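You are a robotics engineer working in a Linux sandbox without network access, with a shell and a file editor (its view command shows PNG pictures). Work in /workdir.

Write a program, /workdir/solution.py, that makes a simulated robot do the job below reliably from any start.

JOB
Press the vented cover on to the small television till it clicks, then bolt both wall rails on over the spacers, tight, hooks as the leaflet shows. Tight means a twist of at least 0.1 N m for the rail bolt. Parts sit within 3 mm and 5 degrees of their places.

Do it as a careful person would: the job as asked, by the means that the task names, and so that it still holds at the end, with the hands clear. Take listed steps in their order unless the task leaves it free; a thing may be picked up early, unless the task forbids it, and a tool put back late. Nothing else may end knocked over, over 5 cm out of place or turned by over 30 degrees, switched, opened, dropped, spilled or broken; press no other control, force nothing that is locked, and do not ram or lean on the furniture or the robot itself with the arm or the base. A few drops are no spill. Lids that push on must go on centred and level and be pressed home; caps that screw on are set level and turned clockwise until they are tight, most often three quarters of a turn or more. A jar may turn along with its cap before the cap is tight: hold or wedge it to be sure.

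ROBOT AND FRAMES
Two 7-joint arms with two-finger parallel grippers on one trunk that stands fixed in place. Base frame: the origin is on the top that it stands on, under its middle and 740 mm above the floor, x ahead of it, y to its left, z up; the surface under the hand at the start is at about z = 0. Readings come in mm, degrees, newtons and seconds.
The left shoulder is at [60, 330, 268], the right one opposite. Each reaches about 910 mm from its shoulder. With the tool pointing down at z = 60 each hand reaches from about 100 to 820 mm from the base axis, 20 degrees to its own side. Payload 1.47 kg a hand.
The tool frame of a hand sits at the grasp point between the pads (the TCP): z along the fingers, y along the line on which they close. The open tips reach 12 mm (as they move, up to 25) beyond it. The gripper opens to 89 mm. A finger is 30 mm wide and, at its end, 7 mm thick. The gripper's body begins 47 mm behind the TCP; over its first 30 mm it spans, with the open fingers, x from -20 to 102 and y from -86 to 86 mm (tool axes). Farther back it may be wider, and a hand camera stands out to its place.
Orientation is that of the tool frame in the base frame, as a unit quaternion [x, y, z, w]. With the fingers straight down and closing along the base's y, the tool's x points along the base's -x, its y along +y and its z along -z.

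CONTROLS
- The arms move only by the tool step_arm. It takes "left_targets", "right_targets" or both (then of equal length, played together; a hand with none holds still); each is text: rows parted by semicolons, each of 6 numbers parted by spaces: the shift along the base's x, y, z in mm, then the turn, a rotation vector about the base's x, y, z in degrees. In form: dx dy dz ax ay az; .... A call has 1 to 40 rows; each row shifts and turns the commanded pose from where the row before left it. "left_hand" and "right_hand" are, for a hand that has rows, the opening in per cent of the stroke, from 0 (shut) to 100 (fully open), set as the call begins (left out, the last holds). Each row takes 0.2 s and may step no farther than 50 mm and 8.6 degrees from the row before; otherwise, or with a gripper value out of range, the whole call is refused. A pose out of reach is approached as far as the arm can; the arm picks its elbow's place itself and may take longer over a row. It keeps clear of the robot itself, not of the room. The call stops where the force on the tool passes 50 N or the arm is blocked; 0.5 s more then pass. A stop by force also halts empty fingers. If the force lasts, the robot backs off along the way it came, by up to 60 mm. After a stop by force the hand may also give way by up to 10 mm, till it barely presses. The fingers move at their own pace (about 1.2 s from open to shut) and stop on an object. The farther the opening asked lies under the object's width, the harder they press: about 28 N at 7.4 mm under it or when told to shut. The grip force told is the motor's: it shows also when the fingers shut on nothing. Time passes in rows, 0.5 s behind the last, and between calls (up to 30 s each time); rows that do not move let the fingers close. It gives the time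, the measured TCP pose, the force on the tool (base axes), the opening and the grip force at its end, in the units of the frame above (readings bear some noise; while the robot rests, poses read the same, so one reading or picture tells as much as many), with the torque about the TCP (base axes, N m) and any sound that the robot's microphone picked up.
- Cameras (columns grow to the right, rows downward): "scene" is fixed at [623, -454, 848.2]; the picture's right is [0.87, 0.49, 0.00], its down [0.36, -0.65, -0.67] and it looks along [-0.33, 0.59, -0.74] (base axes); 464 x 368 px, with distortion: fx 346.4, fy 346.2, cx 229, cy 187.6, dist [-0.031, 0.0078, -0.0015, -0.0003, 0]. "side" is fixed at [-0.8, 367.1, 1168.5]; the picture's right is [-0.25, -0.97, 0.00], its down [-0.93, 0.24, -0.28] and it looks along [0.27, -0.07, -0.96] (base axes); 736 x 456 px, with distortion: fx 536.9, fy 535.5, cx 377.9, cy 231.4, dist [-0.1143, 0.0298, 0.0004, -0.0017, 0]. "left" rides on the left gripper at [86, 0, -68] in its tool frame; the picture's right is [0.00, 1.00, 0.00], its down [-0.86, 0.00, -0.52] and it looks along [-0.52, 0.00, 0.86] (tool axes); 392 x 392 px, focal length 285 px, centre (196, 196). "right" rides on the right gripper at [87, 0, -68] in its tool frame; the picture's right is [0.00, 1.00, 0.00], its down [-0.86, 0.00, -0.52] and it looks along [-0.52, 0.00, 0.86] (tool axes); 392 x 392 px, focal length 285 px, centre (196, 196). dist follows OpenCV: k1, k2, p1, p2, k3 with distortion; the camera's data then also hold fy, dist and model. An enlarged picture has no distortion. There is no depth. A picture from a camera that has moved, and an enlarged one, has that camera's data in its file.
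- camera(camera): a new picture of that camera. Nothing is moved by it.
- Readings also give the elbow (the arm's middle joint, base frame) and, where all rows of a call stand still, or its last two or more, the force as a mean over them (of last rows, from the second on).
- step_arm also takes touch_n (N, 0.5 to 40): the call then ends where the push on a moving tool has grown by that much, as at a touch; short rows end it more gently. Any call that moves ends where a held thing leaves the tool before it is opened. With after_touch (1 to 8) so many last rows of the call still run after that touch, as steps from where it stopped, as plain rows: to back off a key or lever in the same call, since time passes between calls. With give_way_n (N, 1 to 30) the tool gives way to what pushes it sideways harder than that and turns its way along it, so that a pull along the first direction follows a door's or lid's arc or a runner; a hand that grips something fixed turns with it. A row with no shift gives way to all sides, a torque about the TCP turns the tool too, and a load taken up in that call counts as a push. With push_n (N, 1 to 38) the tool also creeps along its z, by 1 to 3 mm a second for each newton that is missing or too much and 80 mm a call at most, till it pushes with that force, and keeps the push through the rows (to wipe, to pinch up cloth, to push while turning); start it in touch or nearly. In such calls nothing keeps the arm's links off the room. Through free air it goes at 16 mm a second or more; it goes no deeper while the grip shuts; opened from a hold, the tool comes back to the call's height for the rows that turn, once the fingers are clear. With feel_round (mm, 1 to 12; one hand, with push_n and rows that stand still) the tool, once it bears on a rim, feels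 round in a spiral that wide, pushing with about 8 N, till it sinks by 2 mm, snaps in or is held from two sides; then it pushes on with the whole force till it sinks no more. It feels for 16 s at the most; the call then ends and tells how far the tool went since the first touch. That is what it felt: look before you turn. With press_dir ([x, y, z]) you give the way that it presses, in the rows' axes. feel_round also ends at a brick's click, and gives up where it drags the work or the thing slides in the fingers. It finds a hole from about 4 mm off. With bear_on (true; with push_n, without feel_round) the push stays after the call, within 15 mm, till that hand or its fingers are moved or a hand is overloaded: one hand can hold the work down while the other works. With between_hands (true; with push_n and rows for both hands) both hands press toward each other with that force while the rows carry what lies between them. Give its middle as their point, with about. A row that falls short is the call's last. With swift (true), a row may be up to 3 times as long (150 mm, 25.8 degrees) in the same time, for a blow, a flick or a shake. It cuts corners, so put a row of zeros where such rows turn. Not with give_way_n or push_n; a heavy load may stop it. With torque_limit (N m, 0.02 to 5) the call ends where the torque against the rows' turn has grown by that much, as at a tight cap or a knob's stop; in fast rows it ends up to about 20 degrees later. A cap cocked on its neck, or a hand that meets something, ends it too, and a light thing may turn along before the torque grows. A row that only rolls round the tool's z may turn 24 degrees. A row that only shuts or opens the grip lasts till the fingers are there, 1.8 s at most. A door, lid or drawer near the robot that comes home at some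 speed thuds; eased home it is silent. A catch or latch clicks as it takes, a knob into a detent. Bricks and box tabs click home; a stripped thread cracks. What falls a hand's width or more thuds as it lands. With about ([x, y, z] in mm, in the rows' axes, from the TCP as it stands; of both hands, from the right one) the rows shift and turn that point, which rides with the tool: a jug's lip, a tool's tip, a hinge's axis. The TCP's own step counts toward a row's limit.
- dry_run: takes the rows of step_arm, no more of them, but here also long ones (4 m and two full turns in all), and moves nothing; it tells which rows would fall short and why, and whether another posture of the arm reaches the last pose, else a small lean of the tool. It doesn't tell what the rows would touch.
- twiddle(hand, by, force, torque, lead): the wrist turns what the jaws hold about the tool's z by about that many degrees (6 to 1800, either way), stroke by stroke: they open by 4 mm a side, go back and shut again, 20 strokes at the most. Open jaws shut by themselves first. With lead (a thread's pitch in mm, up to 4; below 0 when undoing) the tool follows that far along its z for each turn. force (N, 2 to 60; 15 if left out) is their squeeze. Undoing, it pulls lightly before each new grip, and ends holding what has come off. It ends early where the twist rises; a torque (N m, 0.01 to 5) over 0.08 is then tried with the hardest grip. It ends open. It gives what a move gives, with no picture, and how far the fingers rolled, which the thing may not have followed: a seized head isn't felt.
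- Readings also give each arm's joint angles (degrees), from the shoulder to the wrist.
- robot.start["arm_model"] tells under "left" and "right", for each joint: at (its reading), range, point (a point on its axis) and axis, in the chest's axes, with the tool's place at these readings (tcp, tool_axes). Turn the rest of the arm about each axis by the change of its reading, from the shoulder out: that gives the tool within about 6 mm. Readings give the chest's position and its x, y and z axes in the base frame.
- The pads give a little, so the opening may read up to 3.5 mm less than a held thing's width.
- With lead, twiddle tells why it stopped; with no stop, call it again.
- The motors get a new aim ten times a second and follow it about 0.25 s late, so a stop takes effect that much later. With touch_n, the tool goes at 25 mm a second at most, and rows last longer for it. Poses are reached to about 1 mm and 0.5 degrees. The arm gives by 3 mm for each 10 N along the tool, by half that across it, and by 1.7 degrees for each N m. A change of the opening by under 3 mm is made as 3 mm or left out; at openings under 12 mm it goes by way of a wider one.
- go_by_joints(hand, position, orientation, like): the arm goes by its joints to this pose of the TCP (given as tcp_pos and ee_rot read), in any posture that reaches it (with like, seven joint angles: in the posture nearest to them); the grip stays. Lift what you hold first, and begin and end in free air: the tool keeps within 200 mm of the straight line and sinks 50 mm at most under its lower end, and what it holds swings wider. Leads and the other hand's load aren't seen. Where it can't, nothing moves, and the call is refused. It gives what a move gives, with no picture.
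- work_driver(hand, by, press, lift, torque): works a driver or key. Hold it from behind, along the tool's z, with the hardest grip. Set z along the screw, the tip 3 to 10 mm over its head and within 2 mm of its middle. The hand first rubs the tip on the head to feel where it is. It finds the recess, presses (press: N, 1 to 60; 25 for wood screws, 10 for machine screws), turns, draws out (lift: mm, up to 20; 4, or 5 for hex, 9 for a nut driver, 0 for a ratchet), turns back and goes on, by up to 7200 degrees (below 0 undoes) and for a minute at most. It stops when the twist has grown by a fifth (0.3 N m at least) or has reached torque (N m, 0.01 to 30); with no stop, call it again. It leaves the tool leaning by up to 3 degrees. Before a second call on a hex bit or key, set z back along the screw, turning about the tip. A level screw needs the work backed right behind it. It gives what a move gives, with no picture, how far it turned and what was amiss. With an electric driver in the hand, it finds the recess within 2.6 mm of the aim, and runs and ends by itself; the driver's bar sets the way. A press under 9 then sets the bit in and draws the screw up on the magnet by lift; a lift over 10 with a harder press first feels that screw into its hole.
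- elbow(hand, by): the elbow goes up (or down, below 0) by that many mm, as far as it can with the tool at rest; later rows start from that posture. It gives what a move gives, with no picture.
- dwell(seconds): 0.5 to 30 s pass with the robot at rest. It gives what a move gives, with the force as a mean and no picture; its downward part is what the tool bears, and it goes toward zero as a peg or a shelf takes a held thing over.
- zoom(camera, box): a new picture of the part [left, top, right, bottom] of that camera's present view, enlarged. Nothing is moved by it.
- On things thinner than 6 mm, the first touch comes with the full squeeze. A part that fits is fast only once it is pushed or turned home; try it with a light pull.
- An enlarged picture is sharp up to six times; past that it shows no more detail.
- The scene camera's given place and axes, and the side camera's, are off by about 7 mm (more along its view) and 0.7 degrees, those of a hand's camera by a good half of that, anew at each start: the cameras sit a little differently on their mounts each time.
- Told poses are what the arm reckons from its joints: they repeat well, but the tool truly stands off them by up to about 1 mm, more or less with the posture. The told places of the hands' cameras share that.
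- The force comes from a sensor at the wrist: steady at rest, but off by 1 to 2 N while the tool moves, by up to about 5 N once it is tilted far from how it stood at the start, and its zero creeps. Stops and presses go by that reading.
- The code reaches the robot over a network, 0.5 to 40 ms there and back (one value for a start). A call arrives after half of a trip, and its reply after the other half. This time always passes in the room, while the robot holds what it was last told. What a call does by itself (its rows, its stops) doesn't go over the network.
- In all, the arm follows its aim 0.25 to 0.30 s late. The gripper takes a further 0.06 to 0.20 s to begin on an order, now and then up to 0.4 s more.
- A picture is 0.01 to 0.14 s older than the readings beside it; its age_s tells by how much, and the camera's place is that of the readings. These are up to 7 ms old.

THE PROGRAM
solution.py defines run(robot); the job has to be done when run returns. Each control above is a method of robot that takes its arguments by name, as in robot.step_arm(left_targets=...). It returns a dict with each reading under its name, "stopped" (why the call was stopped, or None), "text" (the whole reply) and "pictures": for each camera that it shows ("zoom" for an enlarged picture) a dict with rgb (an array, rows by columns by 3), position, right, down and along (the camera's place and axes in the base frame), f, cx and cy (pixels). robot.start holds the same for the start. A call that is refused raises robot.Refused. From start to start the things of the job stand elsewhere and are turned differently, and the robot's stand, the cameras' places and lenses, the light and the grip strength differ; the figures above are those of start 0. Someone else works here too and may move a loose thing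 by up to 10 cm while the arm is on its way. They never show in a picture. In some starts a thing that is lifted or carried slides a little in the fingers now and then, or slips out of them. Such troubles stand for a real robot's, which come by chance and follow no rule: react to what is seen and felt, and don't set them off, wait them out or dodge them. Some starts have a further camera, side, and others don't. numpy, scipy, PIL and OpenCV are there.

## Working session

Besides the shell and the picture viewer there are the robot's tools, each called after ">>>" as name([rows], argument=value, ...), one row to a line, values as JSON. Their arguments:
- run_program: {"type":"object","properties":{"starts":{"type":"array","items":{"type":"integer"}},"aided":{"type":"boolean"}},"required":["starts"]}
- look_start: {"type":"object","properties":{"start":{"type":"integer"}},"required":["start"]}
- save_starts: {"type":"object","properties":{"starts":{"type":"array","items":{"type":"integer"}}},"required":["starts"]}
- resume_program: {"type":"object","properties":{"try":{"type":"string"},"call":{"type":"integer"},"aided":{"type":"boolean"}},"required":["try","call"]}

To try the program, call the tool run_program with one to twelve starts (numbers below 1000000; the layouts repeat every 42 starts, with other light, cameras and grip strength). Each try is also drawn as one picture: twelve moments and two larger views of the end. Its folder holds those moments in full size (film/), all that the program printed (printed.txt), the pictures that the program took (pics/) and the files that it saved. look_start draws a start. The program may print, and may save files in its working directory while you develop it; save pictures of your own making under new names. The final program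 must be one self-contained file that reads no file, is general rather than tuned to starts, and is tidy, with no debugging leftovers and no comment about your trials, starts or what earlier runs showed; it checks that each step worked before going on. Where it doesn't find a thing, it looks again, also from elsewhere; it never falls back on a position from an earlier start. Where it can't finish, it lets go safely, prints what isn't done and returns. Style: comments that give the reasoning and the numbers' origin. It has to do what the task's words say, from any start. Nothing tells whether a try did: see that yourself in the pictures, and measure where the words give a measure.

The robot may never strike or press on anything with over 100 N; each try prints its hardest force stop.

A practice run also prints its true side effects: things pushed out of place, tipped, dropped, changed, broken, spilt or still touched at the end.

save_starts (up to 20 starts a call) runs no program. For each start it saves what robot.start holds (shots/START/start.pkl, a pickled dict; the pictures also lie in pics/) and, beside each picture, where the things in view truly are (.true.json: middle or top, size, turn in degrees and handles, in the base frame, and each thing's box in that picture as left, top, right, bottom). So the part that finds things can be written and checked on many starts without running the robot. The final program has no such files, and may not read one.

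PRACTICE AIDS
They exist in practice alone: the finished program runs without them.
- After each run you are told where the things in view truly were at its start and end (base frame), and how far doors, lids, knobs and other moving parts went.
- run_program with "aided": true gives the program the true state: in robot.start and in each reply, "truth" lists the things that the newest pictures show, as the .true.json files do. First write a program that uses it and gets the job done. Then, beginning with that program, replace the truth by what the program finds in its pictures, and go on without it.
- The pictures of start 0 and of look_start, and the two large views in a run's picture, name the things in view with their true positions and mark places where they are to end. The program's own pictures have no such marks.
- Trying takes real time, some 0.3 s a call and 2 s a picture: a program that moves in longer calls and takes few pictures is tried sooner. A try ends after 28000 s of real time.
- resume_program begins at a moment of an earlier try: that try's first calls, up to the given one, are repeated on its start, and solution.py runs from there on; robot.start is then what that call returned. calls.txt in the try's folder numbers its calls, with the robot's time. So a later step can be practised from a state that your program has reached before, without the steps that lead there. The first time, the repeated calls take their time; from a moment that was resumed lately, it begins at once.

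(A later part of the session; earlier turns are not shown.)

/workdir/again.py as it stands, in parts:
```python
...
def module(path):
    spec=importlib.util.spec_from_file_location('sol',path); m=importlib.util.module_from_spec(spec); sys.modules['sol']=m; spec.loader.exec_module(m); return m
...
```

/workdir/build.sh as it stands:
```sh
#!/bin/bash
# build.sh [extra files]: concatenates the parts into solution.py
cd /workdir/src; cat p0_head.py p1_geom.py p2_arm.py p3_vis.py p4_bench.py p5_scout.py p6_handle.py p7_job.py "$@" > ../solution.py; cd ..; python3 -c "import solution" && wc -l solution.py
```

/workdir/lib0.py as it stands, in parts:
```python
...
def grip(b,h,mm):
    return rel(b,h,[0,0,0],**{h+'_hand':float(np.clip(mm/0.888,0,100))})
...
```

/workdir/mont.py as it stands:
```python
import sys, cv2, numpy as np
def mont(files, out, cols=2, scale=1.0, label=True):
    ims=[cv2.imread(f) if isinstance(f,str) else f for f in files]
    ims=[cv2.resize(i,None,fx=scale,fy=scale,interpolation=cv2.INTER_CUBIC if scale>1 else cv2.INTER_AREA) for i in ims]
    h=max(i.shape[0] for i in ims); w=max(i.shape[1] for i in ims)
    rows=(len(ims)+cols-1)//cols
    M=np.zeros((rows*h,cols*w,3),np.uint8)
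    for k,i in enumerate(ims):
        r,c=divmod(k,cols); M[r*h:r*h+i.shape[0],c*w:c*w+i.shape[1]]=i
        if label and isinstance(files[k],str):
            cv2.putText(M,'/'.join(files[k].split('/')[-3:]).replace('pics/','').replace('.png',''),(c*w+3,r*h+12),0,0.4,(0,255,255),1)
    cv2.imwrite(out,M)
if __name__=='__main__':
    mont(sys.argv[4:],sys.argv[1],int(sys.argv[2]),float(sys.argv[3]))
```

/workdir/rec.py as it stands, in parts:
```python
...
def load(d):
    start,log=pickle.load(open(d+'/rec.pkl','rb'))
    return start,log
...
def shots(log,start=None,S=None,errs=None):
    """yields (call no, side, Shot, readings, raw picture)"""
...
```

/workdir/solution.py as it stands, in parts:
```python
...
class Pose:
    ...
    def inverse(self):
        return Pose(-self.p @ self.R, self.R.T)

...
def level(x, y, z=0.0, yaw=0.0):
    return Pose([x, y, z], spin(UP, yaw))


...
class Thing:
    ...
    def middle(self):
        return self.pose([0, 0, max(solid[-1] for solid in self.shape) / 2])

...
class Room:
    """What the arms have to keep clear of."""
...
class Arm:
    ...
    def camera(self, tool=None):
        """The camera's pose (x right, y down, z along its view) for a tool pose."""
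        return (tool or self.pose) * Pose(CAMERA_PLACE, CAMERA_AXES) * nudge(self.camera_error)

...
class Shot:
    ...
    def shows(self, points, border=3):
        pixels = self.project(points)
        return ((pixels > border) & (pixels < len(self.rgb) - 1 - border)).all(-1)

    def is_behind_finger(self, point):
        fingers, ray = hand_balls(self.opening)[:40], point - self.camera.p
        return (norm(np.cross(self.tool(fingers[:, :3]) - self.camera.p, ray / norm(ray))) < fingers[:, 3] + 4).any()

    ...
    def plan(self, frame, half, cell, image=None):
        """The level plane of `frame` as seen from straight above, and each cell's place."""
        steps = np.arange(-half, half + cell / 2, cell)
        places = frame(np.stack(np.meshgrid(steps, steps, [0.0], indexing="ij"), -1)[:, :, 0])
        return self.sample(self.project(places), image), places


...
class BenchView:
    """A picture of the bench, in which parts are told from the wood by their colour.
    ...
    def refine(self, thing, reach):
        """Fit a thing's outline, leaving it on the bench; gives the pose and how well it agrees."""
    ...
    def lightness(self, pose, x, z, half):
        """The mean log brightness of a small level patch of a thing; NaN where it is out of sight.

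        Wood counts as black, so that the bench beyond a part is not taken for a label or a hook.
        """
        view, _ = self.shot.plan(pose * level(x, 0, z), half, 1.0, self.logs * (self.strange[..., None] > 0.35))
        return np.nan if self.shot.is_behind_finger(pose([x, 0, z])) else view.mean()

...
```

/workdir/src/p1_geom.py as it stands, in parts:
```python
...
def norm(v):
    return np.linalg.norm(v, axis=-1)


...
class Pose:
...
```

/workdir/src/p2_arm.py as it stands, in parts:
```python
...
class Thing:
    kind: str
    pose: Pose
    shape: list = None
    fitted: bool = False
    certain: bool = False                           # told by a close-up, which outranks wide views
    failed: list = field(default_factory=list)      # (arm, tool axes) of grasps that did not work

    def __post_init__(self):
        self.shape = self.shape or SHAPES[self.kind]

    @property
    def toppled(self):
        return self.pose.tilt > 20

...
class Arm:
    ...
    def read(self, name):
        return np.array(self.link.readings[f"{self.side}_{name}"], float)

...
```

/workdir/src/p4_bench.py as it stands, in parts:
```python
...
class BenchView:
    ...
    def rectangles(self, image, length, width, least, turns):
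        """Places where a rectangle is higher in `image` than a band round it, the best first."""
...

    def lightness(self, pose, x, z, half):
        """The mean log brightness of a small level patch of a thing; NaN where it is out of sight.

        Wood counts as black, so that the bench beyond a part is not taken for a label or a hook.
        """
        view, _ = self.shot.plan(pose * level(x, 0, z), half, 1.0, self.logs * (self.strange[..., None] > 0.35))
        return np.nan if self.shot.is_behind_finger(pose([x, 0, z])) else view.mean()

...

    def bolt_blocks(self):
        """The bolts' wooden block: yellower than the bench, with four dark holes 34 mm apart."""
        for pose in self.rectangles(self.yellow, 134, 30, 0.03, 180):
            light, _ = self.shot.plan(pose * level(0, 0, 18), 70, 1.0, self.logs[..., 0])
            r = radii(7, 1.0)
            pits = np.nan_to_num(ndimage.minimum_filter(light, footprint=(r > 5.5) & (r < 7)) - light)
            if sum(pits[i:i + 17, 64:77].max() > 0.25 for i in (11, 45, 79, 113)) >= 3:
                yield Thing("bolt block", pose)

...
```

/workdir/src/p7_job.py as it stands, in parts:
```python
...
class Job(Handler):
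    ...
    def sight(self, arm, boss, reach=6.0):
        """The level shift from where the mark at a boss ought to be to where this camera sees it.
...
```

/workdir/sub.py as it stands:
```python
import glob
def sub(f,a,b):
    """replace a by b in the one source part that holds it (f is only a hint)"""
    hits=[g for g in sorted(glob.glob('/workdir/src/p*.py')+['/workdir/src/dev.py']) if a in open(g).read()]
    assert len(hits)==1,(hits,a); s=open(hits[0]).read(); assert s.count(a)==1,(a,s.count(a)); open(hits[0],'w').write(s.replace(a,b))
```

```bash
cd /workdir && cat pano.py again.py rec.py log.py | head -150; python3 log.py runs/030_start181 205 235 z | cut -c1-200
```

```text
"""pano.py run first_call_of_4 [...] : panoramas (or single zooms with 'z' prefix) -> v/a.png"""
import sys,cv2,numpy as np
from rec import load,pic
from mont import mont
st,log=load(sys.argv[1]); ims=[]
for a in sys.argv[4:]:
    n=int(a.lstrip('z'))
    if a[0]=='z': im=cv2.resize(pic(log[n-1][2])['rgb'],(784,784))
    else:
        q=[pic(log[n-4+k][2])['rgb'] for k in range(4)]; im=np.vstack([np.hstack(q[:2]),np.hstack(q[2:])])
    im=im[...,::-1].copy(); cv2.putText(im,a,(3,24),0,0.8,(0,255,255),2); ims.append(im)
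mont(ims,'v/a.png',int(sys.argv[2]),float(sys.argv[3]))
"""replays a recorded run through the Job offline: job=again(dir, upto_call[, module])"""
import importlib.util,sys,numpy as np,cv2
from rec import load
class End(BaseException): pass
class Refused(Exception): pass
class Fake:
    Refused=Refused
    def __init__(s,d,upto): s.start,s.log=load(d); s.n=0; s.upto=upto
    def __getattr__(s,name):
        def call(**kw):
            if s.n>=min(s.upto,len(s.log)): raise End()
            n,k,r=s.log[s.n]; s.n+=1
            if n!=name: print('DIVERGED at',s.n,n,name); raise End()
            if isinstance(r,str): raise Refused(r)
            r=dict(r); r['pictures']={c:dict(p,rgb=cv2.imdecode(p['rgb'],1)) for c,p in r.get('pictures',{}).items()}
            return r
        return call
def module(path):
    spec=importlib.util.spec_from_file_location('sol',path); m=importlib.util.module_from_spec(spec); sys.modules['sol']=m; spec.loader.exec_module(m); return m
def again(d,upto,own=True,stop_on_trouble=False):
    m=module(d+'/solution.py' if own else 'solution.py'); m.peek=lambda a:None
    f=Fake(d,upto); job=m.Job(f)
    def note(*a):
        m.LOG.append((f.n,*a))
        if stop_on_trouble and f.n>=upto and str(a[0]).startswith('TROUBLE'): raise End()
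    m.note=note
    try: job.run()
    except End: pass
    return m,job
import pickle,cv2,numpy as np,sys
def load(d):
    start,log=pickle.load(open(d+'/rec.pkl','rb'))
    return start,log
def pic(reply):
    p=dict(reply['pictures']['zoom']); p['rgb']=cv2.imdecode(p['rgb'],1); return p
if __name__=='__main__':
    # rec.py dir cols scale [from to step | list]
    from mont import mont
    st,log=load(sys.argv[1]); ims=[]
    sel=eval(sys.argv[4]) if len(sys.argv)>4 else range(1,len(log)+1)
    for i,(n,kw,r) in enumerate(log,1):
        if n=='zoom' and i in sel:
            im=pic(r)['rgb'][...,::-1].copy(); cv2.putText(im,f"{i} {kw['camera'][0]}",(3,14),0,0.5,(0,255,255),1); ims.append(im)
    print(len(ims)); mont(ims,'v/a.png',int(sys.argv[2]),float(sys.argv[3]))
def shots(log,start=None,S=None,errs=None):
    """yields (call no, side, Shot, readings, raw picture)"""
    rd=dict(start or {})
    for i,(n,kw,r) in enumerate(log,1):
        if isinstance(r,str): continue
        rd.update(r)
        if n=='zoom':
            d=pic(r);side=kw['camera']
            u,_,vt=np.linalg.svd(np.array([d['right'],d['down'],d['along']]).T@S.CAMERA_AXES.T)
            tool=S.Pose(rd[side+'_tcp_pos'],u@vt)
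            cam=tool*S.Pose(S.CAMERA_PLACE,S.CAMERA_AXES)
            if errs: cam=cam*S.nudge(errs[side])
            yield i,side,S.Shot(d['rgb'].astype(np.float32),d['f'],np.array([d['cx'],d['cy']])-.5,tool,cam,rd[side+'_opening']),dict(rd),d
import sys,numpy as np
from rec import load
st,log=load(sys.argv[1]); a,b=int(sys.argv[2]),int(sys.argv[3])
for i,(n,kw,r) in enumerate(log,1):
    if not a<=i<=b: continue
    if isinstance(r,str): print(i,n,{k:np.round(v,1).tolist() if isinstance(v,list) else v for k,v in kw.items()},'REFUSED',r); continue
    if n=='zoom':
        if len(sys.argv)>4: print(i,'zoom',kw['box'])
        continue
    if n=='dry_run': print(i,'dry',r['text'][:150]); continue
    side=kw.get('hand') or ('left' if 'left_targets' in kw else 'right')
    o={k:v for k,v in kw.items() if not k.endswith('targets') and k not in('hand','position','orientation','like','press_dir')}
    t=kw.get(side+'_targets'); tot=np.array([x.split() for x in t.split(';')],float).sum(0).round(1)[:3].tolist() if t else ''
    ex=[l for l in r['text'].split('\n') if not l.startswith(('left','right','chest','time','head pan'))]
    print(i,n[:4],side[0],tot,*[f'{k}={v if not isinstance(v,float) else round(v,1)}' for k,v in o.items()],'t',round(r['time']),'p',np.round(r[side+'_tcp_pos'],1).tolist(),'F',np.round(r[side+'_ft_force'],1).tolist(),'o',r[side+'_opening'],*[e[:110] for e in ex])
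205 zoom [86, 78, 152, 144]
206 step r [0.6, 45.0, 0.0] t 240 p [350.6, -139.6, 155.3] F [0.0, -0.2, -1.5] o 34.0
207 step r [0.0, 0.0, -46.0] t 241 p [350.6, -140.1, 109.7] F [-0.2, -0.4, -1.5] o 34.0
208 step r [0.0, 0.0, -15.5] touch_n=3 t 245 p [351.2, -140.2, 96.0] F [0.0, -0.3, -1.5] o 34.0 stopped in row 16 (right hand): the force on the tool changed by as much as was asked; the commanded pos
209 step r [0.0, 0.0, 0.0] right_hand=47.3 t 246 p [351.3, -140.1, 96.1] F [0.1, 0.2, 0.2] o 42.5
210 step r [0.0, 0.0, 90.0] t 248 p [351.1, -140.1, 185.5] F [0.2, -0.2, 0.1] o 42.5
211 zoom [164, 191, 230, 257]
212 zoom [165, 68, 231, 134]
213 go_b r  t 250 p [325.2, -451.2, 170.2] F [0.0, -0.4, 0.4] o 42.5
214 go_b r  t 252 p [90.1, -561.5, 161.9] F [-0.3, 0.3, 0.8] o 42.5
215 zoom [0, 0, 392, 392]
216 go_b r  t 257 p [91.4, -555.1, 166.5] F [-0.1, 0.4, -0.1] o 42.5
217 zoom [0, 0, 392, 392]
218 zoom [27, 0, 365, 338]
219 dry every row is in reach
220 step r [0.2, -0.2, -100.0] right_hand=47.3 t 259 p [92.3, -555.1, 66.9] F [0.1, 0.0, 0.1] o 42.5
221 zoom [0, 0, 392, 392]
222 step r [0.1, 0.1, 0.0] t 260 p [92.2, -555.1, 66.9] F [0.1, 0.0, 0.5] o 42.5
223 step r [-0.5, -0.4, -0.4] t 261 p [91.8, -555.9, 66.5] F [0.0, -0.1, 0.2] o 42.5
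224 step r [-0.2, 0.2, -0.1] t 262 p [91.8, -555.8, 66.4] F [0.0, 0.1, 0.1] o 42.5
225 step r [0.0, 0.0, -40.0] touch_n=7 t 265 p [90.3, -556.0, 26.3] F [-0.1, 0.1, 0.2] o 42.5
226 step r [0.0, 0.0, 0.0] right_hand=0.0 t 266 p [90.2, -556.0, 26.4] F [0.3, -0.2, -0.2] o 34.0
227 step r [0.0, 0.0, 140.0] t 268 p [90.1, -555.7, 166.0] F [0.3, -0.1, -1.4] o 34.0
228 zoom [0, 0, 392, 392]
229 go_b r  t 269 p [218.3, -505.7, 167.3] F [0.2, 0.1, -1.1] o 34.0
230 go_b r  t 271 p [298.9, -388.4, 163.8] F [0.3, 0.1, -1.3] o 34.0
231 go_b r  t 273 p [300.2, -240.6, 154.7] F [0.3, 0.2, -1.4] o 34.0
232 zoom [0, 0, 392, 392]
233 step r [0.2, -45.0, 0.0] t 275 p [300.4, -285.5, 155.9] F [0.1, 0.0, -1.6] o 34.0
234 zoom [61, 0, 141, 80]
235 step r [-0.3, 44.8, 0.0] t 276 p [300.1, -240.4, 155.0] F [0.2, -0.1, -1.6] o 34.0
```

```bash
cd /workdir && python3 rec.py runs/030_start181 4 1.0 "[215,217,218,221,228,232,197,200]"
```

```text
7
```

View /workdir/v/a.png

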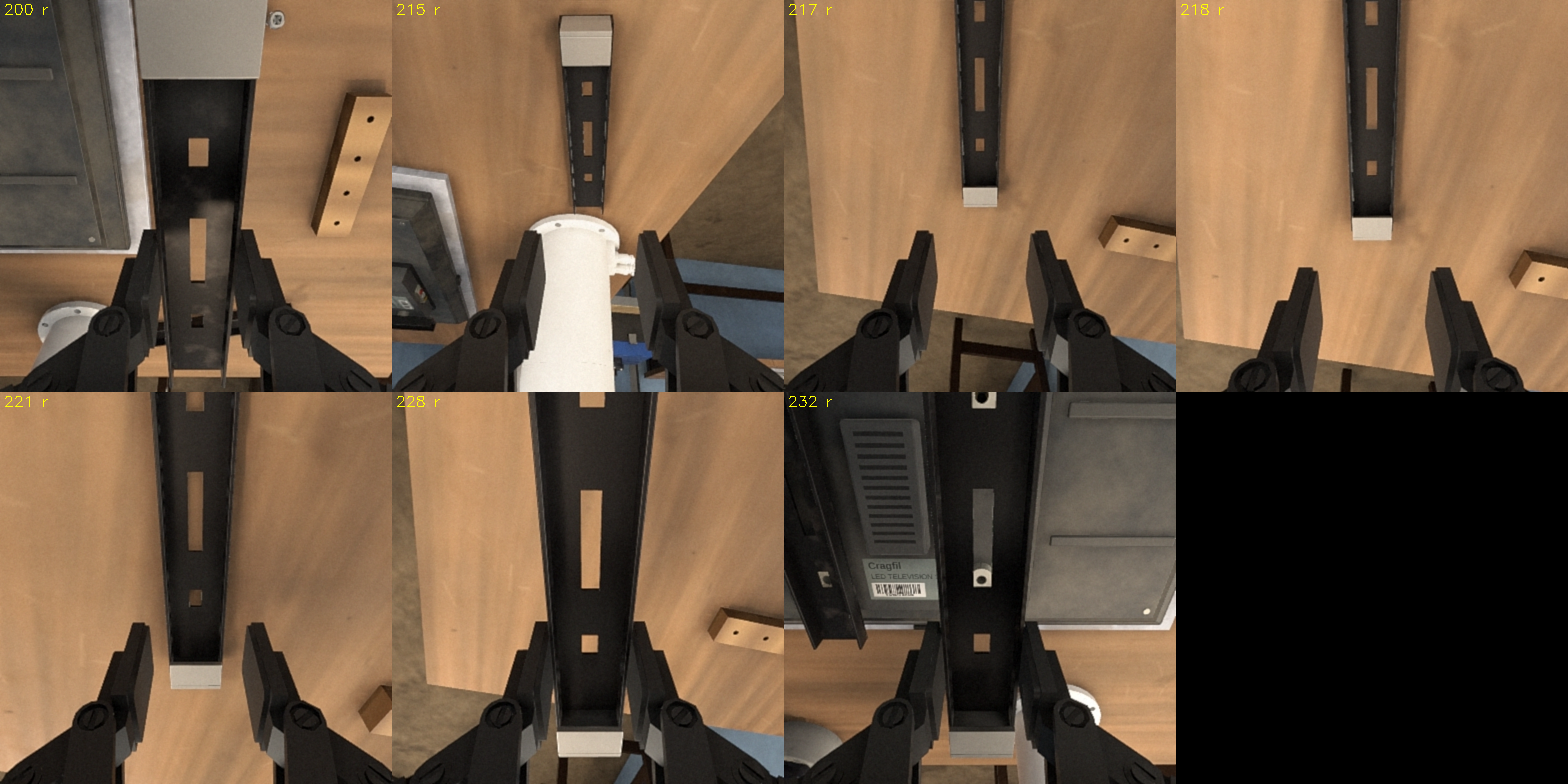

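```bash
cd /workdir
cat > /tmp/hook.py <<'EOF'
"""hook / label features in every picture of aided runs, with the true pose"""
import sys,pickle,re; sys.path.insert(0,'/workdir')
import numpy as np,cv2,again as A
from dataclasses import replace
from rec import load,shots
from scans import scans
m=A.module('solution.py')
def allshots(d):
    st,log=load(d); errs={}; first=0
    for l in open(d+'/notes.txt'):
        w=l.split()
        if w[1]=='cal':
            a,b=re.findall(r'\[.*?\]',l); errs[w[2]]=np.array(eval(a)); tv=eval(b); first=int(w[0])
    room=m.Room(); room.tv=m.level(tv[0],tv[1],0,tv[3])
    for n,side,shot,rd,raw in shots(log,st,m,errs):
        if n<=first: continue
        box=log[n-1][1]['box']
        if box[2]-box[0]<190: continue
        T=log[n-1][2].get('truth',[]); T=T['things'] if isinstance(T,dict) else T
        yield n,shot,room,T,rd[side+'_finger_force']>3
def go(d):
    out=[]
    for n,shot,room,T,holding in allshots(d):
        v=None
        for t in T:
            if t['name'] not in('short wall rail','vented cover') or t['tilt']>3: continue
            v=v or m.BenchView(shot,room)
            z=t['centre'][2]-(13 if 'rail' in t['name'] else 19.5)
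            if z>3 and not (holding and z>85): continue
            pose=m.level(*t['centre'][:2],z,t['yaw']+90)
            if 'rail' in t['name']:
                th=m.Thing('rail',pose)
                if z<3:
                    if not shot.shows(th.middle()): continue
                    pose,ag=v.refine(th,6)
                    if ag<0.6: continue
                for flip in (0,180):
                    p=pose*m.level(0,0,0,flip)
                    if not shot.shows(p([90,0,26]),5) or shot.is_behind_finger(p([90,0,26])): continue
                    P=m.level(90,0,26)
                    img=v.logs.mean(-1); 
                    g,_=shot.plan(p*P,26,1.0,np.dstack([img,v.strange,img]).astype(np.float32))
                    fl,_=shot.plan(p*m.level(74,0,2),26,1.0,np.dstack([img,v.strange,img]).astype(np.float32))
                    rgb,_=shot.plan(p*P,26,1.0)
                    out.append(dict(run=d,n=n,kind='rail',true=flip==0,held=z>3,g=g[...,:2],fl=fl[...,:2],rgb=np.nan_to_num(rgb).clip(0,255).astype(np.uint8),eye=p.inverse()(shot.camera.p)))
            else:
                L=[v.lightness(pose*m.level(0,0,0,y),-56,23,8) for y in(0,90,180,270)]
                out.append(dict(run=d,n=n,kind='cover',L=L,held=z>3,eye=pose.inverse()(shot.camera.p)))
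    return out
if __name__=='__main__':
    from multiprocessing import Pool
    with Pool(2) as p: R=p.map(go,sys.argv[1:],1)
    pickle.dump([r for o in R for r in o],open('/tmp/hook.pkl','wb'))
EOF
time python3 /tmp/hook.py runs/021_* runs/025_* runs/028_* runs/030_* 2>&1 | tail -5
```

```text
    return self._map_async(func, iterable, mapstar, chunksize).get()
           ~~~~~~~~~~~~~~~~~~~~~~~~~~~~~~~~~~~~~~~~~~~~~~~~~~~~~~~^^
    raise self._value
KeyError: 'left'
real	0m35.034s
user	1m1.384s
sys	0m6.119s
```

```bash
cd /workdir && sed -i 's/^    room=m.Room(); room.tv=m.level(tv\[0\],tv\[1\],0,tv\[3\])$/    if len(errs)<2: return\n&/' /tmp/hook.py && time python3 /tmp/hook.py runs/021_* runs/025_* runs/028_* runs/030_* 2>&1 | tail -5
cat > /tmp/hook2.py <<'EOF'
import pickle,numpy as np,sys,cv2,warnings; warnings.simplefilter('ignore'); sys.path.insert(0,'/workdir')
from mont import mont
R=pickle.load(open('/tmp/hook.pkl','rb'))
C=[r for r in R if r['kind']=='cover' and np.isfinite(r['L']).all()]
d=np.array([r['L'][0]-max(r['L'][1:]) for r in C]); print('cover',len(C),np.percentile(d,[0,1,5,25,50]).round(2))
for r,x in zip(C,d):
    if x<0.2: print('  ',r['run'][5:],r['n'],np.round(r['L'],2),r['eye'].round(),r['held'])
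H=[r for r in R if r['kind']=='rail']
def feat(r):
    g=r['g']; L=g[...,0]*(g[...,1]>0.35)
    mid=np.nanmean(L[26-6:26+7,26-10:26+11])
    inner=np.nanmean(g[26-18:26-12,26-10:26+11,0])
    left=np.nanmean(L[26-6:26+7,26-24:26-19]); right=np.nanmean(L[26-6:26+7,26+20:26+25])
    return mid,inner,left,right
F=np.array([feat(r) for r in H]); true=np.array([r['true'] for r in H]); held=np.array([r['held'] for r in H])
a=F[:,0]-F[:,1]; b=F[:,0]-np.fmax(F[:,2],F[:,3])
for name,s in(('bench',~held),('held',held)):
    for tv in (True,False):
        k=s&(true==tv); print(name,tv,k.sum(),'inner',np.nanpercentile(a[k],[0,1,5,50,95,99,100]).round(2),'sides',np.nanpercentile(b[k],[0,1,5,50,95,99,100]).round(2))
ims=[]
for r,x,y in zip(H,a,b):
    if not r['held'] and (r['true'] and x<0.45 or not r['true'] and x>0.15):
        im=cv2.resize(r['rgb'][...,::-1],(128,128)); cv2.putText(im,f"{int(r['true'])} {x:.2f} {y:.2f}",(1,11),0,.42,(0,255,255),1); cv2.putText(im,f"{r['run'][5:8]}_{r['run'][14:]} {r['n']}",(1,124),0,.42,(0,255,255),1); ims.append(im)
print(len(ims)); mont(ims[:72],'v/a.png',12,1.0)
EOF
python3 /tmp/hook2.py
```

```text
cover 248 [-4.14 -1.38 -0.13  0.19  0.33]
   021_start113 64 [4.52 4.64 4.11 4.12] [-112.    1.  144.] False
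   021_start113 70 [4.48 4.84 4.09 4.16] [-105.    0.  104.] True
   021_start114 78 [4.53 4.26 4.42 4.36] [ 81.   3. 158.] False
   021_start114 90 [1.16 0.   1.42 0.  ] [ 81.   3. 118.] True
   021_start115 109 [5.03 4.85 3.84 0.  ] [ 83.   0. 116.] True
   021_start115 112 [4.46 0.   4.36 4.3 ] [ 83.   0. 115.] True
   021_start119 75 [4.41 4.24 4.26 4.15] [ 97.   6. 122.] True
   021_start119 78 [4.33 0.   4.35 4.48] [ 97.   6. 122.] True
   021_start120 84 [5.06 4.88 4.35 4.34] [ 87.  -1. 123.] True
   021_start121 100 [4.37 4.21 4.11 3.99] [ 85.   4. 116.] True
   021_start121 103 [4.82 4.67 4.26 4.27] [ 86.   3. 116.] True
   021_start123 85 [4.83 4.81 4.39 4.41] [ 83.   2. 116.] True
   025_start124 69 [4.54 4.57 4.43 4.26] [-81.  -3. 152.] False
   025_start124 75 [4.47 4.5  4.18 4.27] [-80.  -2. 112.] True
   025_start125 79 [4.97 4.79 4.12 4.37] [ 87.  -0. 113.] True
   025_start126 117 [4.51 4.01 4.18 4.35] [ 86.   1. 118.] True
   025_start126 120 [4.93 4.74 4.21 4.39] [ 87.   2. 117.] True
   025_start127 76 [4.83 4.73 4.32 4.31] [ 86.  -3. 115.] True
   025_start128 65 [4.33 4.22 4.21 3.98] [ 82.   0. 156.] False
   025_start128 77 [1.84 0.   3.33 0.  ] [ 82.   2. 115.] True
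   025_start130 78 [4.52 4.44 4.13 4.04] [ 86.   3. 154.] False
   025_start130 87 [4.34 4.35 4.14 4.06] [ 85.   2. 114.] True
   025_start130 90 [4.82 4.84 4.   4.4 ] [ 85.   2. 115.] True
   025_start132 95 [4.77 4.66 3.66 3.94] [ 93.   2. 124.] True
   025_start132 98 [4.89 4.74 3.83 4.32] [ 93.   2. 125.] True
   025_start133 74 [4.73 4.32 4.44 4.76] [ 85.   0. 120.] True
   028_start126 111 [4.55 4.02 4.2  4.36] [ 86.   2. 118.] True
   028_start126 114 [4.95 4.79 4.27 4.44] [ 87.   1. 119.] True
   028_start132 72 [4.75 4.65 3.64 3.93] [ 92.   2. 124.] True
   028_start132 75 [4.91 4.71 3.82 4.31] [ 93.   3. 124.] True
   028_start133 72 [4.73 4.32 4.44 4.75] [ 86.   1. 119.] True
   028_start133 75 [5.1  5.01 4.39 4.58] [ 87.   0. 119.] True
   028_start137 101 [4.25 4.05 4.01 3.98] [ 83.   3. 115.] True
   028_start140 76 [4.74 4.58 3.98 4.16] [ 81.  -3. 113.] True
   028_start149 70 [4.51 4.08 4.34 4.4 ] [ 88.   4. 126.] True
   028_start149 73 [3.81 0.   0.19 4.19] [ 88.   4. 126.] True
   028_start155 64 [4.9  5.01 4.39 4.45] [-109.    2.  144.] False
   028_start155 69 [4.89 5.25 4.5  4.57] [-102.    3.  105.] True
   028_start165 58 [4.91 4.61 4.57 4.72] [  42. -367.  512.] False
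   028_start165 74 [4.7  4.2  4.32 4.61] [ 87.   1. 268.] False
   028_start165 75 [4.65 4.15 4.26 4.56] [ 87.   1. 268.] False
   028_start165 78 [4.86 4.18 4.46 4.74] [ 88.   2. 158.] False
   028_start165 87 [4.68 4.09 4.27 4.54] [ 89.   3. 118.] True
   028_start165 90 [5.03 4.91 4.04 4.48] [ 88.   2. 118.] True
   030_start177 69 [4.45 4.27 3.82 3.71] [108.  -5. 147.] False
   030_start177 78 [4.39 4.53 3.86 3.91] [102.  -4. 106.] True
   030_start177 81 [2.02 0.   3.64 2.81] [102.  -4. 106.] True
   030_start178 82 [4.87 4.84 3.91 4.22] [ 83.  -5. 112.] True
   030_start178 85 [4.92 4.78 4.1  4.37] [ 83.  -5. 112.] True
   030_start180 73 [4.13 4.   4.05 4.03] [ 88.  -0. 119.] True
   030_start181 77 [4.32 4.34 4.2  3.81] [103.  -3. 105.] True
   030_start183 89 [4.62 4.5  4.15 4.19] [ 81.  -0. 253.] False
   030_start183 90 [4.73 4.59 4.25 4.29] [ 81.   0. 253.] False
   030_start183 93 [4.63 4.77 4.13 4.24] [ 79.  -1. 144.] False
   030_start183 101 [0.   0.   3.97 4.14] [ 79.  -1. 103.] True
   030_start183 104 [3.2  0.   4.04 4.44] [ 79.  -1. 102.] True
   030_start186 69 [4.73 4.03 4.19 4.6 ] [-102.   -1.  141.] False
   030_start186 79 [4.89 4.94 4.19 4.2 ] [-90.  -1. 101.] True
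   030_start188 83 [4.31 4.44 4.01 3.81] [124.  -5. 127.] False
   030_start188 92 [4.04 4.49 4.   4.09] [109.  -5.  89.] True
   030_start188 94 [4.24 4.68 4.02 4.26] [110.  -5.  89.] True
   030_start190 83 [4.24 4.07 4.26 4.24] [ 85.  -1. 107.] True
   030_start190 86 [4.28 0.   4.4  4.35] [ 85.  -1. 112.] True
bench True 435 inner [0.26 0.61 0.91 1.61 2.1  2.34 2.62] sides [-0.42  0.16  1.42  4.92  5.32  5.41  5.56]
bench False 380 inner [-5.15 -5.   -4.82 -3.51  0.09  0.26  0.67] sides [-5.56 -5.11 -1.03  0.    3.85  4.12  4.68]
held True 51 inner [-3.38 -3.21 -2.56  1.43  1.84  2.08  2.11] sides [-2.5  -2.25 -0.86  0.52  5.16  5.23  5.25]
held False 27 inner [-4.94 -4.72 -4.07 -0.38  0.3   0.37  0.38] sides [-4.66 -4.59 -4.2  -0.18  3.77  3.85  3.86]
10
real	0m36.193s
user	1m3.949s
sys	0m5.887s
```

View /workdir/v/a.png

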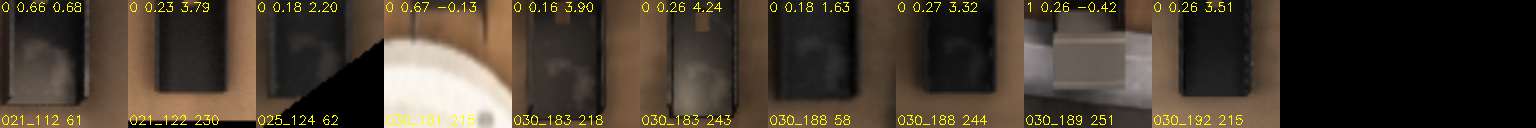

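```bash
cd /workdir && cp v/a.png v/b.png && python3 rec.py runs/030_start183 4 1.0 "[89,93,101,104]" && cp v/a.png v/c.png && python3 rec.py runs/028_start165 4 1.0 "[74,78,87,90]" && python3 -c "
import cv2,numpy as np
cv2.imwrite('v/c.png',np.vstack([cv2.imread('v/c.png'),cv2.imread('v/a.png')]))" && cp v/b.png v/a.png
```

```text
4
4
```

View /workdir/v/c.png

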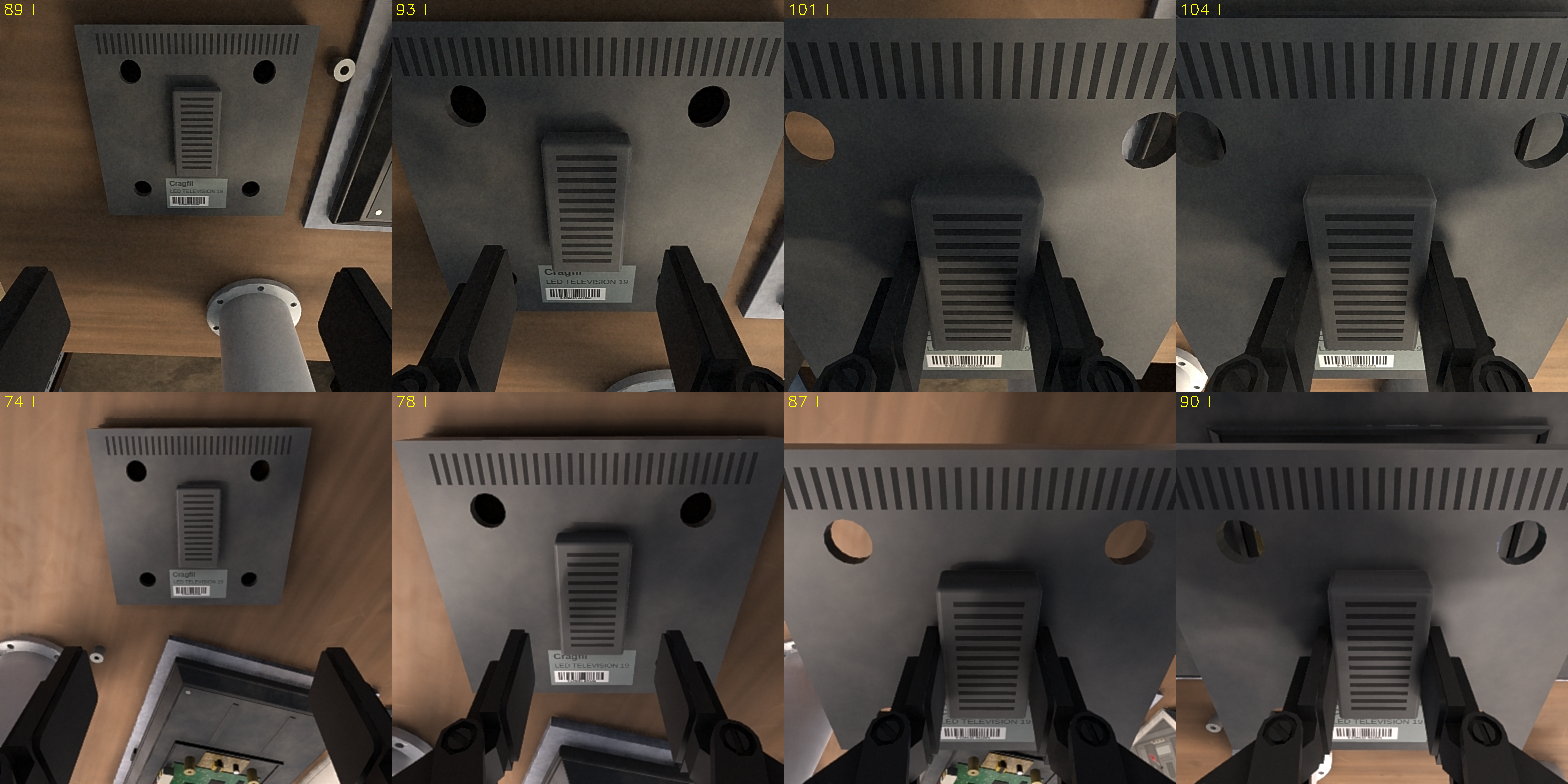

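```bash
cd /workdir && cat > /tmp/e.py <<'EOF'
from sub import sub
import re
s=open('src/p4_bench.py').read()
a=s.index('    def lightness('); b=s.index('    def bolt_blocks(')
new='''    def lightness(self, pose, place, half):
        """The log brightness over a small level square on a thing; NaN where it is out of sight.

        Wood counts as black, so that the bench beyond a part is not taken for a label or a hook.
        """
        view, _ = self.shot.plan(pose * Pose(place), half, 1.0, self.logs[..., 1] * (self.strange > 0.35))
        return view + (np.nan if self.shot.is_behind_finger(pose(place)) else 0)

    def covers(self):
        """The cover; of its four possible turns the right one has the white bar code at x = -63."""
        for pose in self.rectangles(self.strange, 165, 165, 0.55, 90):
            turns = [pose * level(0, 0, 0, yaw) for yaw in (0, 90, 180, 270)]
            labels = np.array([self.label(turn) for turn in turns])
            if np.isfinite(labels).all() and labels.max() > np.sort(labels)[-2] + 0.15:
                pose, agreement = self.refine(Thing("cover", turns[labels.argmax()]), 14)
                if agreement > 0.55:
                    yield Thing("cover", pose)

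    def label(self, pose):
        return np.ptp(np.percentile(self.lightness(pose, [-56, 0, 23], 15), [45, 95]))

    def hook(self, pose):
        """1 where a rail's steel hook shows at the end of its x, -1 where it is missing, else 0.

        A glint on the black floor can be as light, but has no sharp edge; a light thing beyond
        the rail's end has one, but is wider.
        """
        view = self.lightness(pose, [90, 0, 26], 24)
        along, across = view[:, 16:33].mean(1), view[20:29].mean(0)
        top, edge = along[20:29].mean(), (along[13:22] - along[8:17]).max()
        floor = np.fmin(*(self.lightness(pose, [x, 0, 2], 5).mean() for x in (-32, 32)))
        self.dbg = top - floor, edge, top - across[[2, -3]].max()
        return int(top > floor + 0.5 and edge > 0.4 and top > across[[2, -3]].max() + 0.3) - int(top < floor + 0.25)

    def rails(self):
        for pose in self.rectangles(self.strange, 200, 36, 0.55, 180):
            fits = [self.refine(Thing("rail", pose * level(0, 0, 0, yaw)), 21) for yaw in (0, 180)]
            votes = self.hook(fits[0][0]) - self.hook(fits[1][0])
            pose, agreement = fits[votes < 0]
            if votes and agreement > 0.7:
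                yield Thing("rail", pose, votes=abs(votes))

'''
open('src/p4_bench.py','w').write(s[:a]+new+s[b:])
sub('', '''    failed: list =''', '''    votes: int = 0                                  # signs seen that a rail's hook is at this end
    failed: list =''')
EOF
PYTHONPATH=/workdir python3 /tmp/e.py; ./build.sh dev.py
cat > /tmp/hook3.py <<'EOF'
import sys,pickle,warnings; sys.path.insert(0,'/tmp'); sys.path.insert(0,'/workdir'); warnings.simplefilter('ignore')
from hook import *
def go(d):
    out=[]
    for n,shot,room,T,holding in allshots(d):
        v=None
        for t in T:
            if t['name'] not in('short wall rail','vented cover') or t['tilt']>3: continue
            z=t['centre'][2]-(13 if 'rail' in t['name'] else 19.5)
            if z>3: continue
            v=v or m.BenchView(shot,room)
            pose=m.level(*t['centre'][:2],z,t['yaw']+90)
            if not shot.shows(pose([0,0,10])): continue
            if 'rail' in t['name']:
                e=[];D=[]
                for flip in (0,180):
                    p,ag=v.refine(m.Thing('rail',pose*m.level(0,0,0,flip)),21)
                    if flip==0: ag0=ag
                    e.append(v.hook(p)); D.append(v.dbg)
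                if ag0>0.6: out.append(dict(run=d,n=n,kind='rail',e=e,D=D))
            else:
                j=np.random.default_rng(n).uniform(-3,3,2)
                out.append(dict(run=d,n=n,kind='cover',L=[v.label(pose*m.level(*j,0,y)) for y in(0,90,180,270)],eye=pose.inverse()(shot.camera.p)))
    return out
if __name__=='__main__':
    from multiprocessing import Pool
    with Pool(2) as p: R=[r for o in p.map(go,sys.argv[1:],1) for r in o]
    pickle.dump(R,open('/tmp/hook3.pkl','wb'))
    C=[r for r in R if r['kind']=='cover' and np.isfinite(r['L']).all()]
    d=np.array([r['L'][0]-max(r['L'][1:]) for r in C]); print('cover',len(C),np.percentile(d,[0,1,5,25,50]).round(2))
    for r,x in zip(C,d):
        if x<0.2: print('  ',r['run'][5:],r['n'],np.round(r['L'],2),r['eye'].round())
    from collections import Counter
    H=[r for r in R if r['kind']=='rail']; print(Counter(tuple(r['e']) for r in H))
    for r in H:
        if r['e'][0]<0 or r['e'][1]>0: print('  ',r['run'][5:],r['n'],r['e'],np.round(r['D'],2).tolist())
EOF
time python3 /tmp/hook3.py runs/021_* runs/025_* runs/028_* runs/030_* 2>&1 | tail -60
```

```text
2003 solution.py
cover 161 [-0.01  0.08  0.11  0.19  0.26]
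   021_start112 73 [0.35 0.08 0.16 0.05] [ 95.   0. 270.]
   021_start113 60 [0.36 0.07 0.2  0.05] [-130.   -1.  252.]
   021_start115 62 [0.31 0.06 0.17 0.03] [185. -98. 507.]
   021_start115 81 [0.29 0.05 0.18 0.04] [ 190. -341.  507.]
   021_start115 96 [0.29 0.07 0.15 0.06] [ 82.  -1. 265.]
   021_start115 97 [0.33 0.06 0.16 0.06] [ 82.  -2. 265.]
   021_start115 100 [0.33 0.08 0.34 0.05] [ 82.  -1. 155.]
   021_start116 59 [0.28 0.06 0.13 0.04] [ 87.   3. 274.]
   021_start116 60 [0.31 0.08 0.12 0.06] [ 87.   3. 274.]
   021_start116 63 [0.35 0.07 0.27 0.07] [ 87.   2. 164.]
   021_start117 47 [0.28 0.06 0.11 0.05] [-163. -299.  510.]
   021_start117 68 [0.27 0.08 0.15 0.04] [-80.   3. 263.]
   021_start117 69 [0.31 0.07 0.16 0.05] [-80.   3. 263.]
   021_start120 68 [0.28 0.05 0.21 0.03] [ 88.  -0. 273.]
   021_start120 69 [0.31 0.05 0.23 0.03] [ 88.  -1. 273.]
   021_start120 72 [0.33 0.06 0.19 0.03] [ 87.  -0. 163.]
   021_start122 67 [0.28 0.07 0.12 0.04] [ 44.  -2. 280.]
   021_start123 73 [0.31 0.06 0.16 0.07] [ 82.   4. 265.]
   021_start123 74 [0.33 0.07 0.16 0.07] [ 82.   4. 265.]
   021_start123 77 [0.34 0.14 0.2  0.09] [ 85.   5. 156.]
   025_start129 45 [0.31 0.05 0.13 0.04] [ -96. -367.  517.]
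   025_start131 65 [0.34 0.06 0.16 0.03] [242. 186. 518.]
   025_start132 62 [0.33 0.14 0.21 0.09] [ 94.   2. 275.]
   025_start132 63 [0.39 0.14 0.26 0.07] [ 94.   2. 275.]
   025_start132 66 [0.36 0.16 0.28 0.11] [ 93.   4. 165.]
   025_start132 82 [0.31 0.14 0.2  0.07] [ 93.   2. 276.]
   025_start132 83 [0.38 0.14 0.25 0.08] [ 93.   2. 276.]
   025_start132 86 [0.43 0.17 0.28 0.12] [ 93.   2. 165.]
   028_start132 62 [0.36 0.14 0.21 0.08] [ 94.   3. 274.]
   028_start132 63 [0.4  0.13 0.25 0.07] [ 94.   3. 274.]
   028_start132 66 [0.36 0.17 0.28 0.11] [ 94.   4. 165.]
   028_start155 49 [0.35 0.03 0.15 0.02] [-158.  307.  512.]
   028_start155 60 [0.36 0.06 0.24 0.05] [-125.    1.  253.]
   028_start155 61 [0.39 0.06 0.19 0.05] [-125.    2.  253.]
   028_start165 58 [0.25 0.03 0.1  0.03] [  42. -367.  512.]
   030_start177 65 [0.38 0.1  0.21 0.07] [129.  -4. 255.]
   030_start177 69 [0.42 0.09 0.22 0.09] [108.  -5. 147.]
   030_start178 72 [0.31 0.09 0.2  0.09] [ 84.  -5. 263.]
   030_start178 73 [0.36 0.1  0.24 0.09] [ 84.  -5. 263.]
   030_start183 89 [0.25 0.08 0.15 0.05] [ 81.  -0. 253.]
   030_start183 90 [0.27 0.09 0.14 0.05] [ 81.   0. 253.]
   030_start183 93 [0.38 0.08 0.25 0.05] [ 79.  -1. 144.]
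   030_start187 61 [0.32 0.06 0.15 0.21] [-58. 283. 513.]
   030_start193 45 [0.33 0.04 0.18 0.05] [337. -25. 519.]
   030_start193 83 [0.3  0.06 0.15 0.07] [-43.  -2. 291.]
Counter({(1, -1): 213, (1, 0): 166, (0, -1): 141, (0, 0): 37, (1, 1): 1})
   030_start183 243 [1, 1] [[1.4299999475479126, 0.46000000834465027, 4.769999980926514], [0.9399999976158142, 1.590000033378601, 4.28000020980835]]
real	1m12.731s
user	2m3.583s
sys	0m17.326s
```

```bash
cd /workdir && cat > /tmp/e.py <<'EOF'
from sub import sub
sub('', '''        return np.ptp(np.percentile(self.lightness(pose, [-56, 0, 23], 15), [45, 95]))''',
'''        return np.percentile(self.lightness(pose, [-56, 0, 23], 15), [60, 96]) @ [-0.4, 1]''')
EOF
PYTHONPATH=/workdir python3 /tmp/e.py; ./build.sh dev.py;  sed -i "s/if x<0.2: print/if x<0.22: print/" /tmp/hook3.py; time python3 /tmp/hook3.py runs/021_* runs/025_* runs/028_* runs/030_* 2>&1 | tail -40
```

```text
2003 solution.py
cover 161 [0.19 0.27 0.35 0.47 0.53]
   030_start183 93 [3.12 2.93 2.67 2.59] [ 79.  -1. 144.]
Counter({(1, -1): 213, (1, 0): 166, (0, -1): 141, (0, 0): 37, (1, 1): 1})
   030_start183 243 [1, 1] [[1.4299999475479126, 0.46000000834465027, 4.769999980926514], [0.9399999976158142, 1.590000033378601, 4.28000020980835]]
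real	1m10.519s
user	1m59.616s
sys	0m17.610s
```

```bash
cd /workdir && cat > /tmp/e.py <<'EOF'
from sub import sub
sub('', '''            labels = np.array([self.label(turn) for turn in turns])
''', '''            # A sheen makes a whole patch light, a label only its lightest part.
            labels = np.array([np.percentile(self.lightness(turn, [-56, 0, 23], 15), [60, 96]) @ [-0.4, 1] for turn in turns])
''')
sub('', '''    def label(self, pose):
        return np.percentile(self.lightness(pose, [-56, 0, 23], 15), [60, 96]) @ [-0.4, 1]

''', '')
sub('', '''        self.dbg = top - floor, edge, top - across[[2, -3]].max()
''', '')
sub('', '''                if close_up or not (doubtful or old.certain and norm((old.middle() - new.middle())[:2]) < 5):
''', '''                votes = new.votes + old.votes * np.sign(old.pose.R[:, 0] @ new.pose.R[:, 0])
                old.votes = abs(votes)
                if votes >= 0 and (close_up or not (doubtful or old.certain and norm((old.middle() - new.middle())[:2]) < 5)):
''')
sub('', '''        arm.grip.p[1] = 0       # the fingers have centred it''', '''        arm.grip.p[1] = grasp.tool.inverse().p[1]       # the fingers have centred it''')
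EOF
PYTHONPATH=/workdir python3 /tmp/e.py; ./build.sh dev.py; awk '$1>=60 && $1<=160' runs/030_start186/notes.txt | cut -c1-200; python3 log.py runs/030_start186 62 90
```

```text
2002 solution.py
60 survey right [333. 141. 426.] {'cover': 1, 'spacer': 4, 'rail': 2, 'bolt': 4, 'driver': 1, 'bolt block': 1, 'other': 0}
66 bore 0.0 0.92
66 measure cover 0.92 [ 0.2 -0.   0. ]
69 bore 0.0 0.71
69 measure cover 0.71 [-4.2 -1.1  0. ]
74 grip cover left 36.1 [ 0.3  0.4 -0.3] 10
76 in hand cover 1 [0.  1.1 0.7] 0.8 0.28
76 peek cover off(tool) [ 4.2  0.  -0.7] tilt 0 0.1 yaw 0
79 in hand cover 1 [ 0.  -1.9 -0.5] -0.0 0.3
79 peek cover off(tool) [ 5.  -0.3 -1.6] tilt 0 0.2 yaw 0
85 cover touch 4.0
90 cover -1.3 True [-10.1  13.5  34.9]
95 bore 1.0 0.99
95 measure spacer 0.99 [0.4 0.6 0. ]
98 bore 1.0 1.0
98 measure spacer 1.0 [ 0.  -0.2  0. ]
105 grip spacer left 15.6 [-0.3  0.  -0.1] 0
106 in hand spacer 0 [ 0.2 -0.1  0. ] 0.0 0.89
106 peek spacer off(tool) [-0.4  0.  -0. ] tilt 0 0.1 yaw 
108 in hand spacer 1 [0. 0. 0.] -0.0 0.93
108 peek spacer off(tool) [ 0.2 -0.5  0. ] tilt 0 0.1 yaw 
110 in hand spacer 1 [ 0. -0.  0.] 0.2 0.8
110 peek spacer off(tool) [0.5 0.3 0.3] tilt 0 0.1 yaw 
111   ring 1.0 0.35
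111 mark 0 boss [-1.5  0.3]
113 spacer touch -0.2
116   ring 1.0 0.97
116 mark 0 spacer [-1.1  0.2]
119 bore 1.0 1.0
119 measure spacer 1.0 [0.6 0.3 0. ]
122 bore 1.0 1.0
122 measure spacer 1.0 [-0.1  0.4  0. ]
125 grip spacer left 14.8 [-0.4  0.1 -0.2] 0
126 in hand spacer 0 [ 0.2 -0.1  0. ] 0.0 0.91
126 peek spacer off(tool) [-0.5  0.1 -0. ] tilt 0 0.2 yaw 
128 in hand spacer 1 [ 0. -0.  0.] -0.2 0.91
128 peek spacer off(tool) [-0.4  0.4 -0.1] tilt 0 0.2 yaw 
131 in hand spacer 1 [0.  0.1 2.3] 0.2 0.84
131 peek spacer off(tool) [-0.2  0.  -0.1] tilt 0 0.3 yaw 
132   ring 1.0 0.79
132 mark 1 boss [-1.5 -0.2]
134 spacer touch 3.2
135 spacer felt 1.5
138   ring 1.0 0.91
138 mark 1 spacer [-3.2  2.8]
140 TROUBLE fit_spacer (1,) the spacer does not sit in its well
140 truth [('l spacer', [397.0, -138.0, 62.0], -142.0, 0), ('l spacer', [153.0, -14.0, 7.0], 104.0, 0), ('l spacer', [297.0, -138.0, 62.0], -31.0, 0), ('l spacer', [469.0, 233.0, 7.0], -82.0, 0), ('al
151   ring 1.0 1.43
151 mark 0 spacer [ 0.4 -0.3]
152   ring 1.0 1.7
152 mark 1 boss [-0.2  0.1]
153   ring 1.0 1.12
153 mark 2 boss [-0.1 -0.1]
154   ring 1.0 0.95
154 mark 3 boss [-0.3  0. ]
154 again 0.65 4 [-3.9  1.7  0. ] -0.0
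159 in hand spacer 1 [ 0.  -0.1  0. ] 0.6 0.81
159 peek spacer off(tool) [ 0.5  0.  -0.4] tilt 1 0.1 yaw 
160   ring 1.0 0.56
160 mark 1 boss [0.4 0.5]
62 go_b r  t 84 p [361.2, -503.6, 460.0] F [0.2, -0.3, 0.6] o 88.9
63 go_b r  t 86 p [124.7, -570.5, 450.2] F [0.2, -0.1, 0.7] o 88.9
64 go_b l  t 88 p [298.1, 373.4, 199.2] F [-0.2, 0.4, 0.1] o 88.9
67 dry every row is in reach
68 step l [-18.8, -4.7, -108.3] left_hand=60.8 t 91 p [279.1, 368.9, 90.7] F [-0.5, 0.3, -0.2] o 54.0
70 step l [-4.2, -1.1, 0.0] t 92 p [275.0, 367.2, 90.9] F [-0.3, 0.4, -0.3] o 54.0
71 step l [0.4, 0.1, -0.0] t 93 p [276.2, 367.7, 90.9] F [-0.1, 0.1, -0.4] o 54.0
72 step l [-0.5, -0.2, -0.0] t 94 p [275.2, 367.3, 91.1] F [-0.2, 0.3, -0.1] o 54.0
73 step l [-6.7, -1.8, -39.4] touch_n=7 t 96 p [268.4, 365.2, 51.7] F [-0.1, 0.1, -0.1] o 54.0
74 step l [0.0, 0.0, 0.0] left_hand=0.0 t 98 p [268.4, 365.2, 51.8] F [-0.1, 0.0, 0.5] o 36.1
75 step l [25.2, 6.6, 147.7] t 100 p [293.5, 371.9, 199.3] F [-0.9, 0.2, -1.4] o 36.1
77 go_b l  t 102 p [409.3, 195.3, 193.1] F [-0.4, 0.1, -1.5] o 36.1
78 go_b l  t 103 p [346.5, -89.6, 142.6] F [-0.3, 0.3, -1.6] o 36.1
80 step l [0.0, -0.0, -41.0] t 105 p [347.1, -89.2, 102.3] F [-0.4, -0.2, -1.3] o 36.1
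81 step l [-0.3, -0.7, 0.0] t 106 p [346.3, -90.3, 102.0] F [-0.6, 0.1, -1.3] o 36.1
82 step l [0.3, 0.1, 0.2] t 107 p [346.2, -90.3, 102.5] F [-0.3, -0.1, -1.4] o 36.1
83 step l [0.2, 0.1, -0.1] t 108 p [347.3, -90.2, 102.3] F [-0.2, 0.2, -1.4] o 36.1
84 step l [-0.2, 0.1, 0.0] t 109 p [347.1, -90.2, 102.3] F [-0.4, 0.0, -1.6] o 36.1
85 step l [0.0, 0.0, -15.5] touch_n=6 t 111 p [346.7, -90.3, 92.3] F [-0.4, -0.1, -1.1] o 36.1 stopped in row 9 (left hand): the force on the tool changed by as much as was asked; the commanded pose now li
86 step l [0.0, 0.0, 0.0] push_n=10 t 112 p [347.9, -90.7, 90.7] F [-2.6, 5.2, 10.1] o 36.1
87 step l [0.0, 0.0, 0.0] push_n=30 t 114 p [347.8, -90.9, 90.4] F [-8.6, 14.8, 29.9] o 36.1
88 step l [0.0, 0.0, 0.0] push_n=35 t 115 p [347.9, -91.0, 90.2] F [-9.6, 16.8, 33.7] o 36.1
89 step l [0.0, 0.0, 0.0] push_n=8 feel_round=4 t 132 p [350.5, -89.3, 88.3] F [-0.8, 0.1, 6.2] o 36.1 the left tool went since the first touch: [2.6, 1.3, -2.0]
90 step l [0.0, 0.0, 0.0] push_n=35 t 133 p [350.1, -89.9, 86.9] F [-10.1, 13.5, 34.9] o 36.1 heard: snap
```

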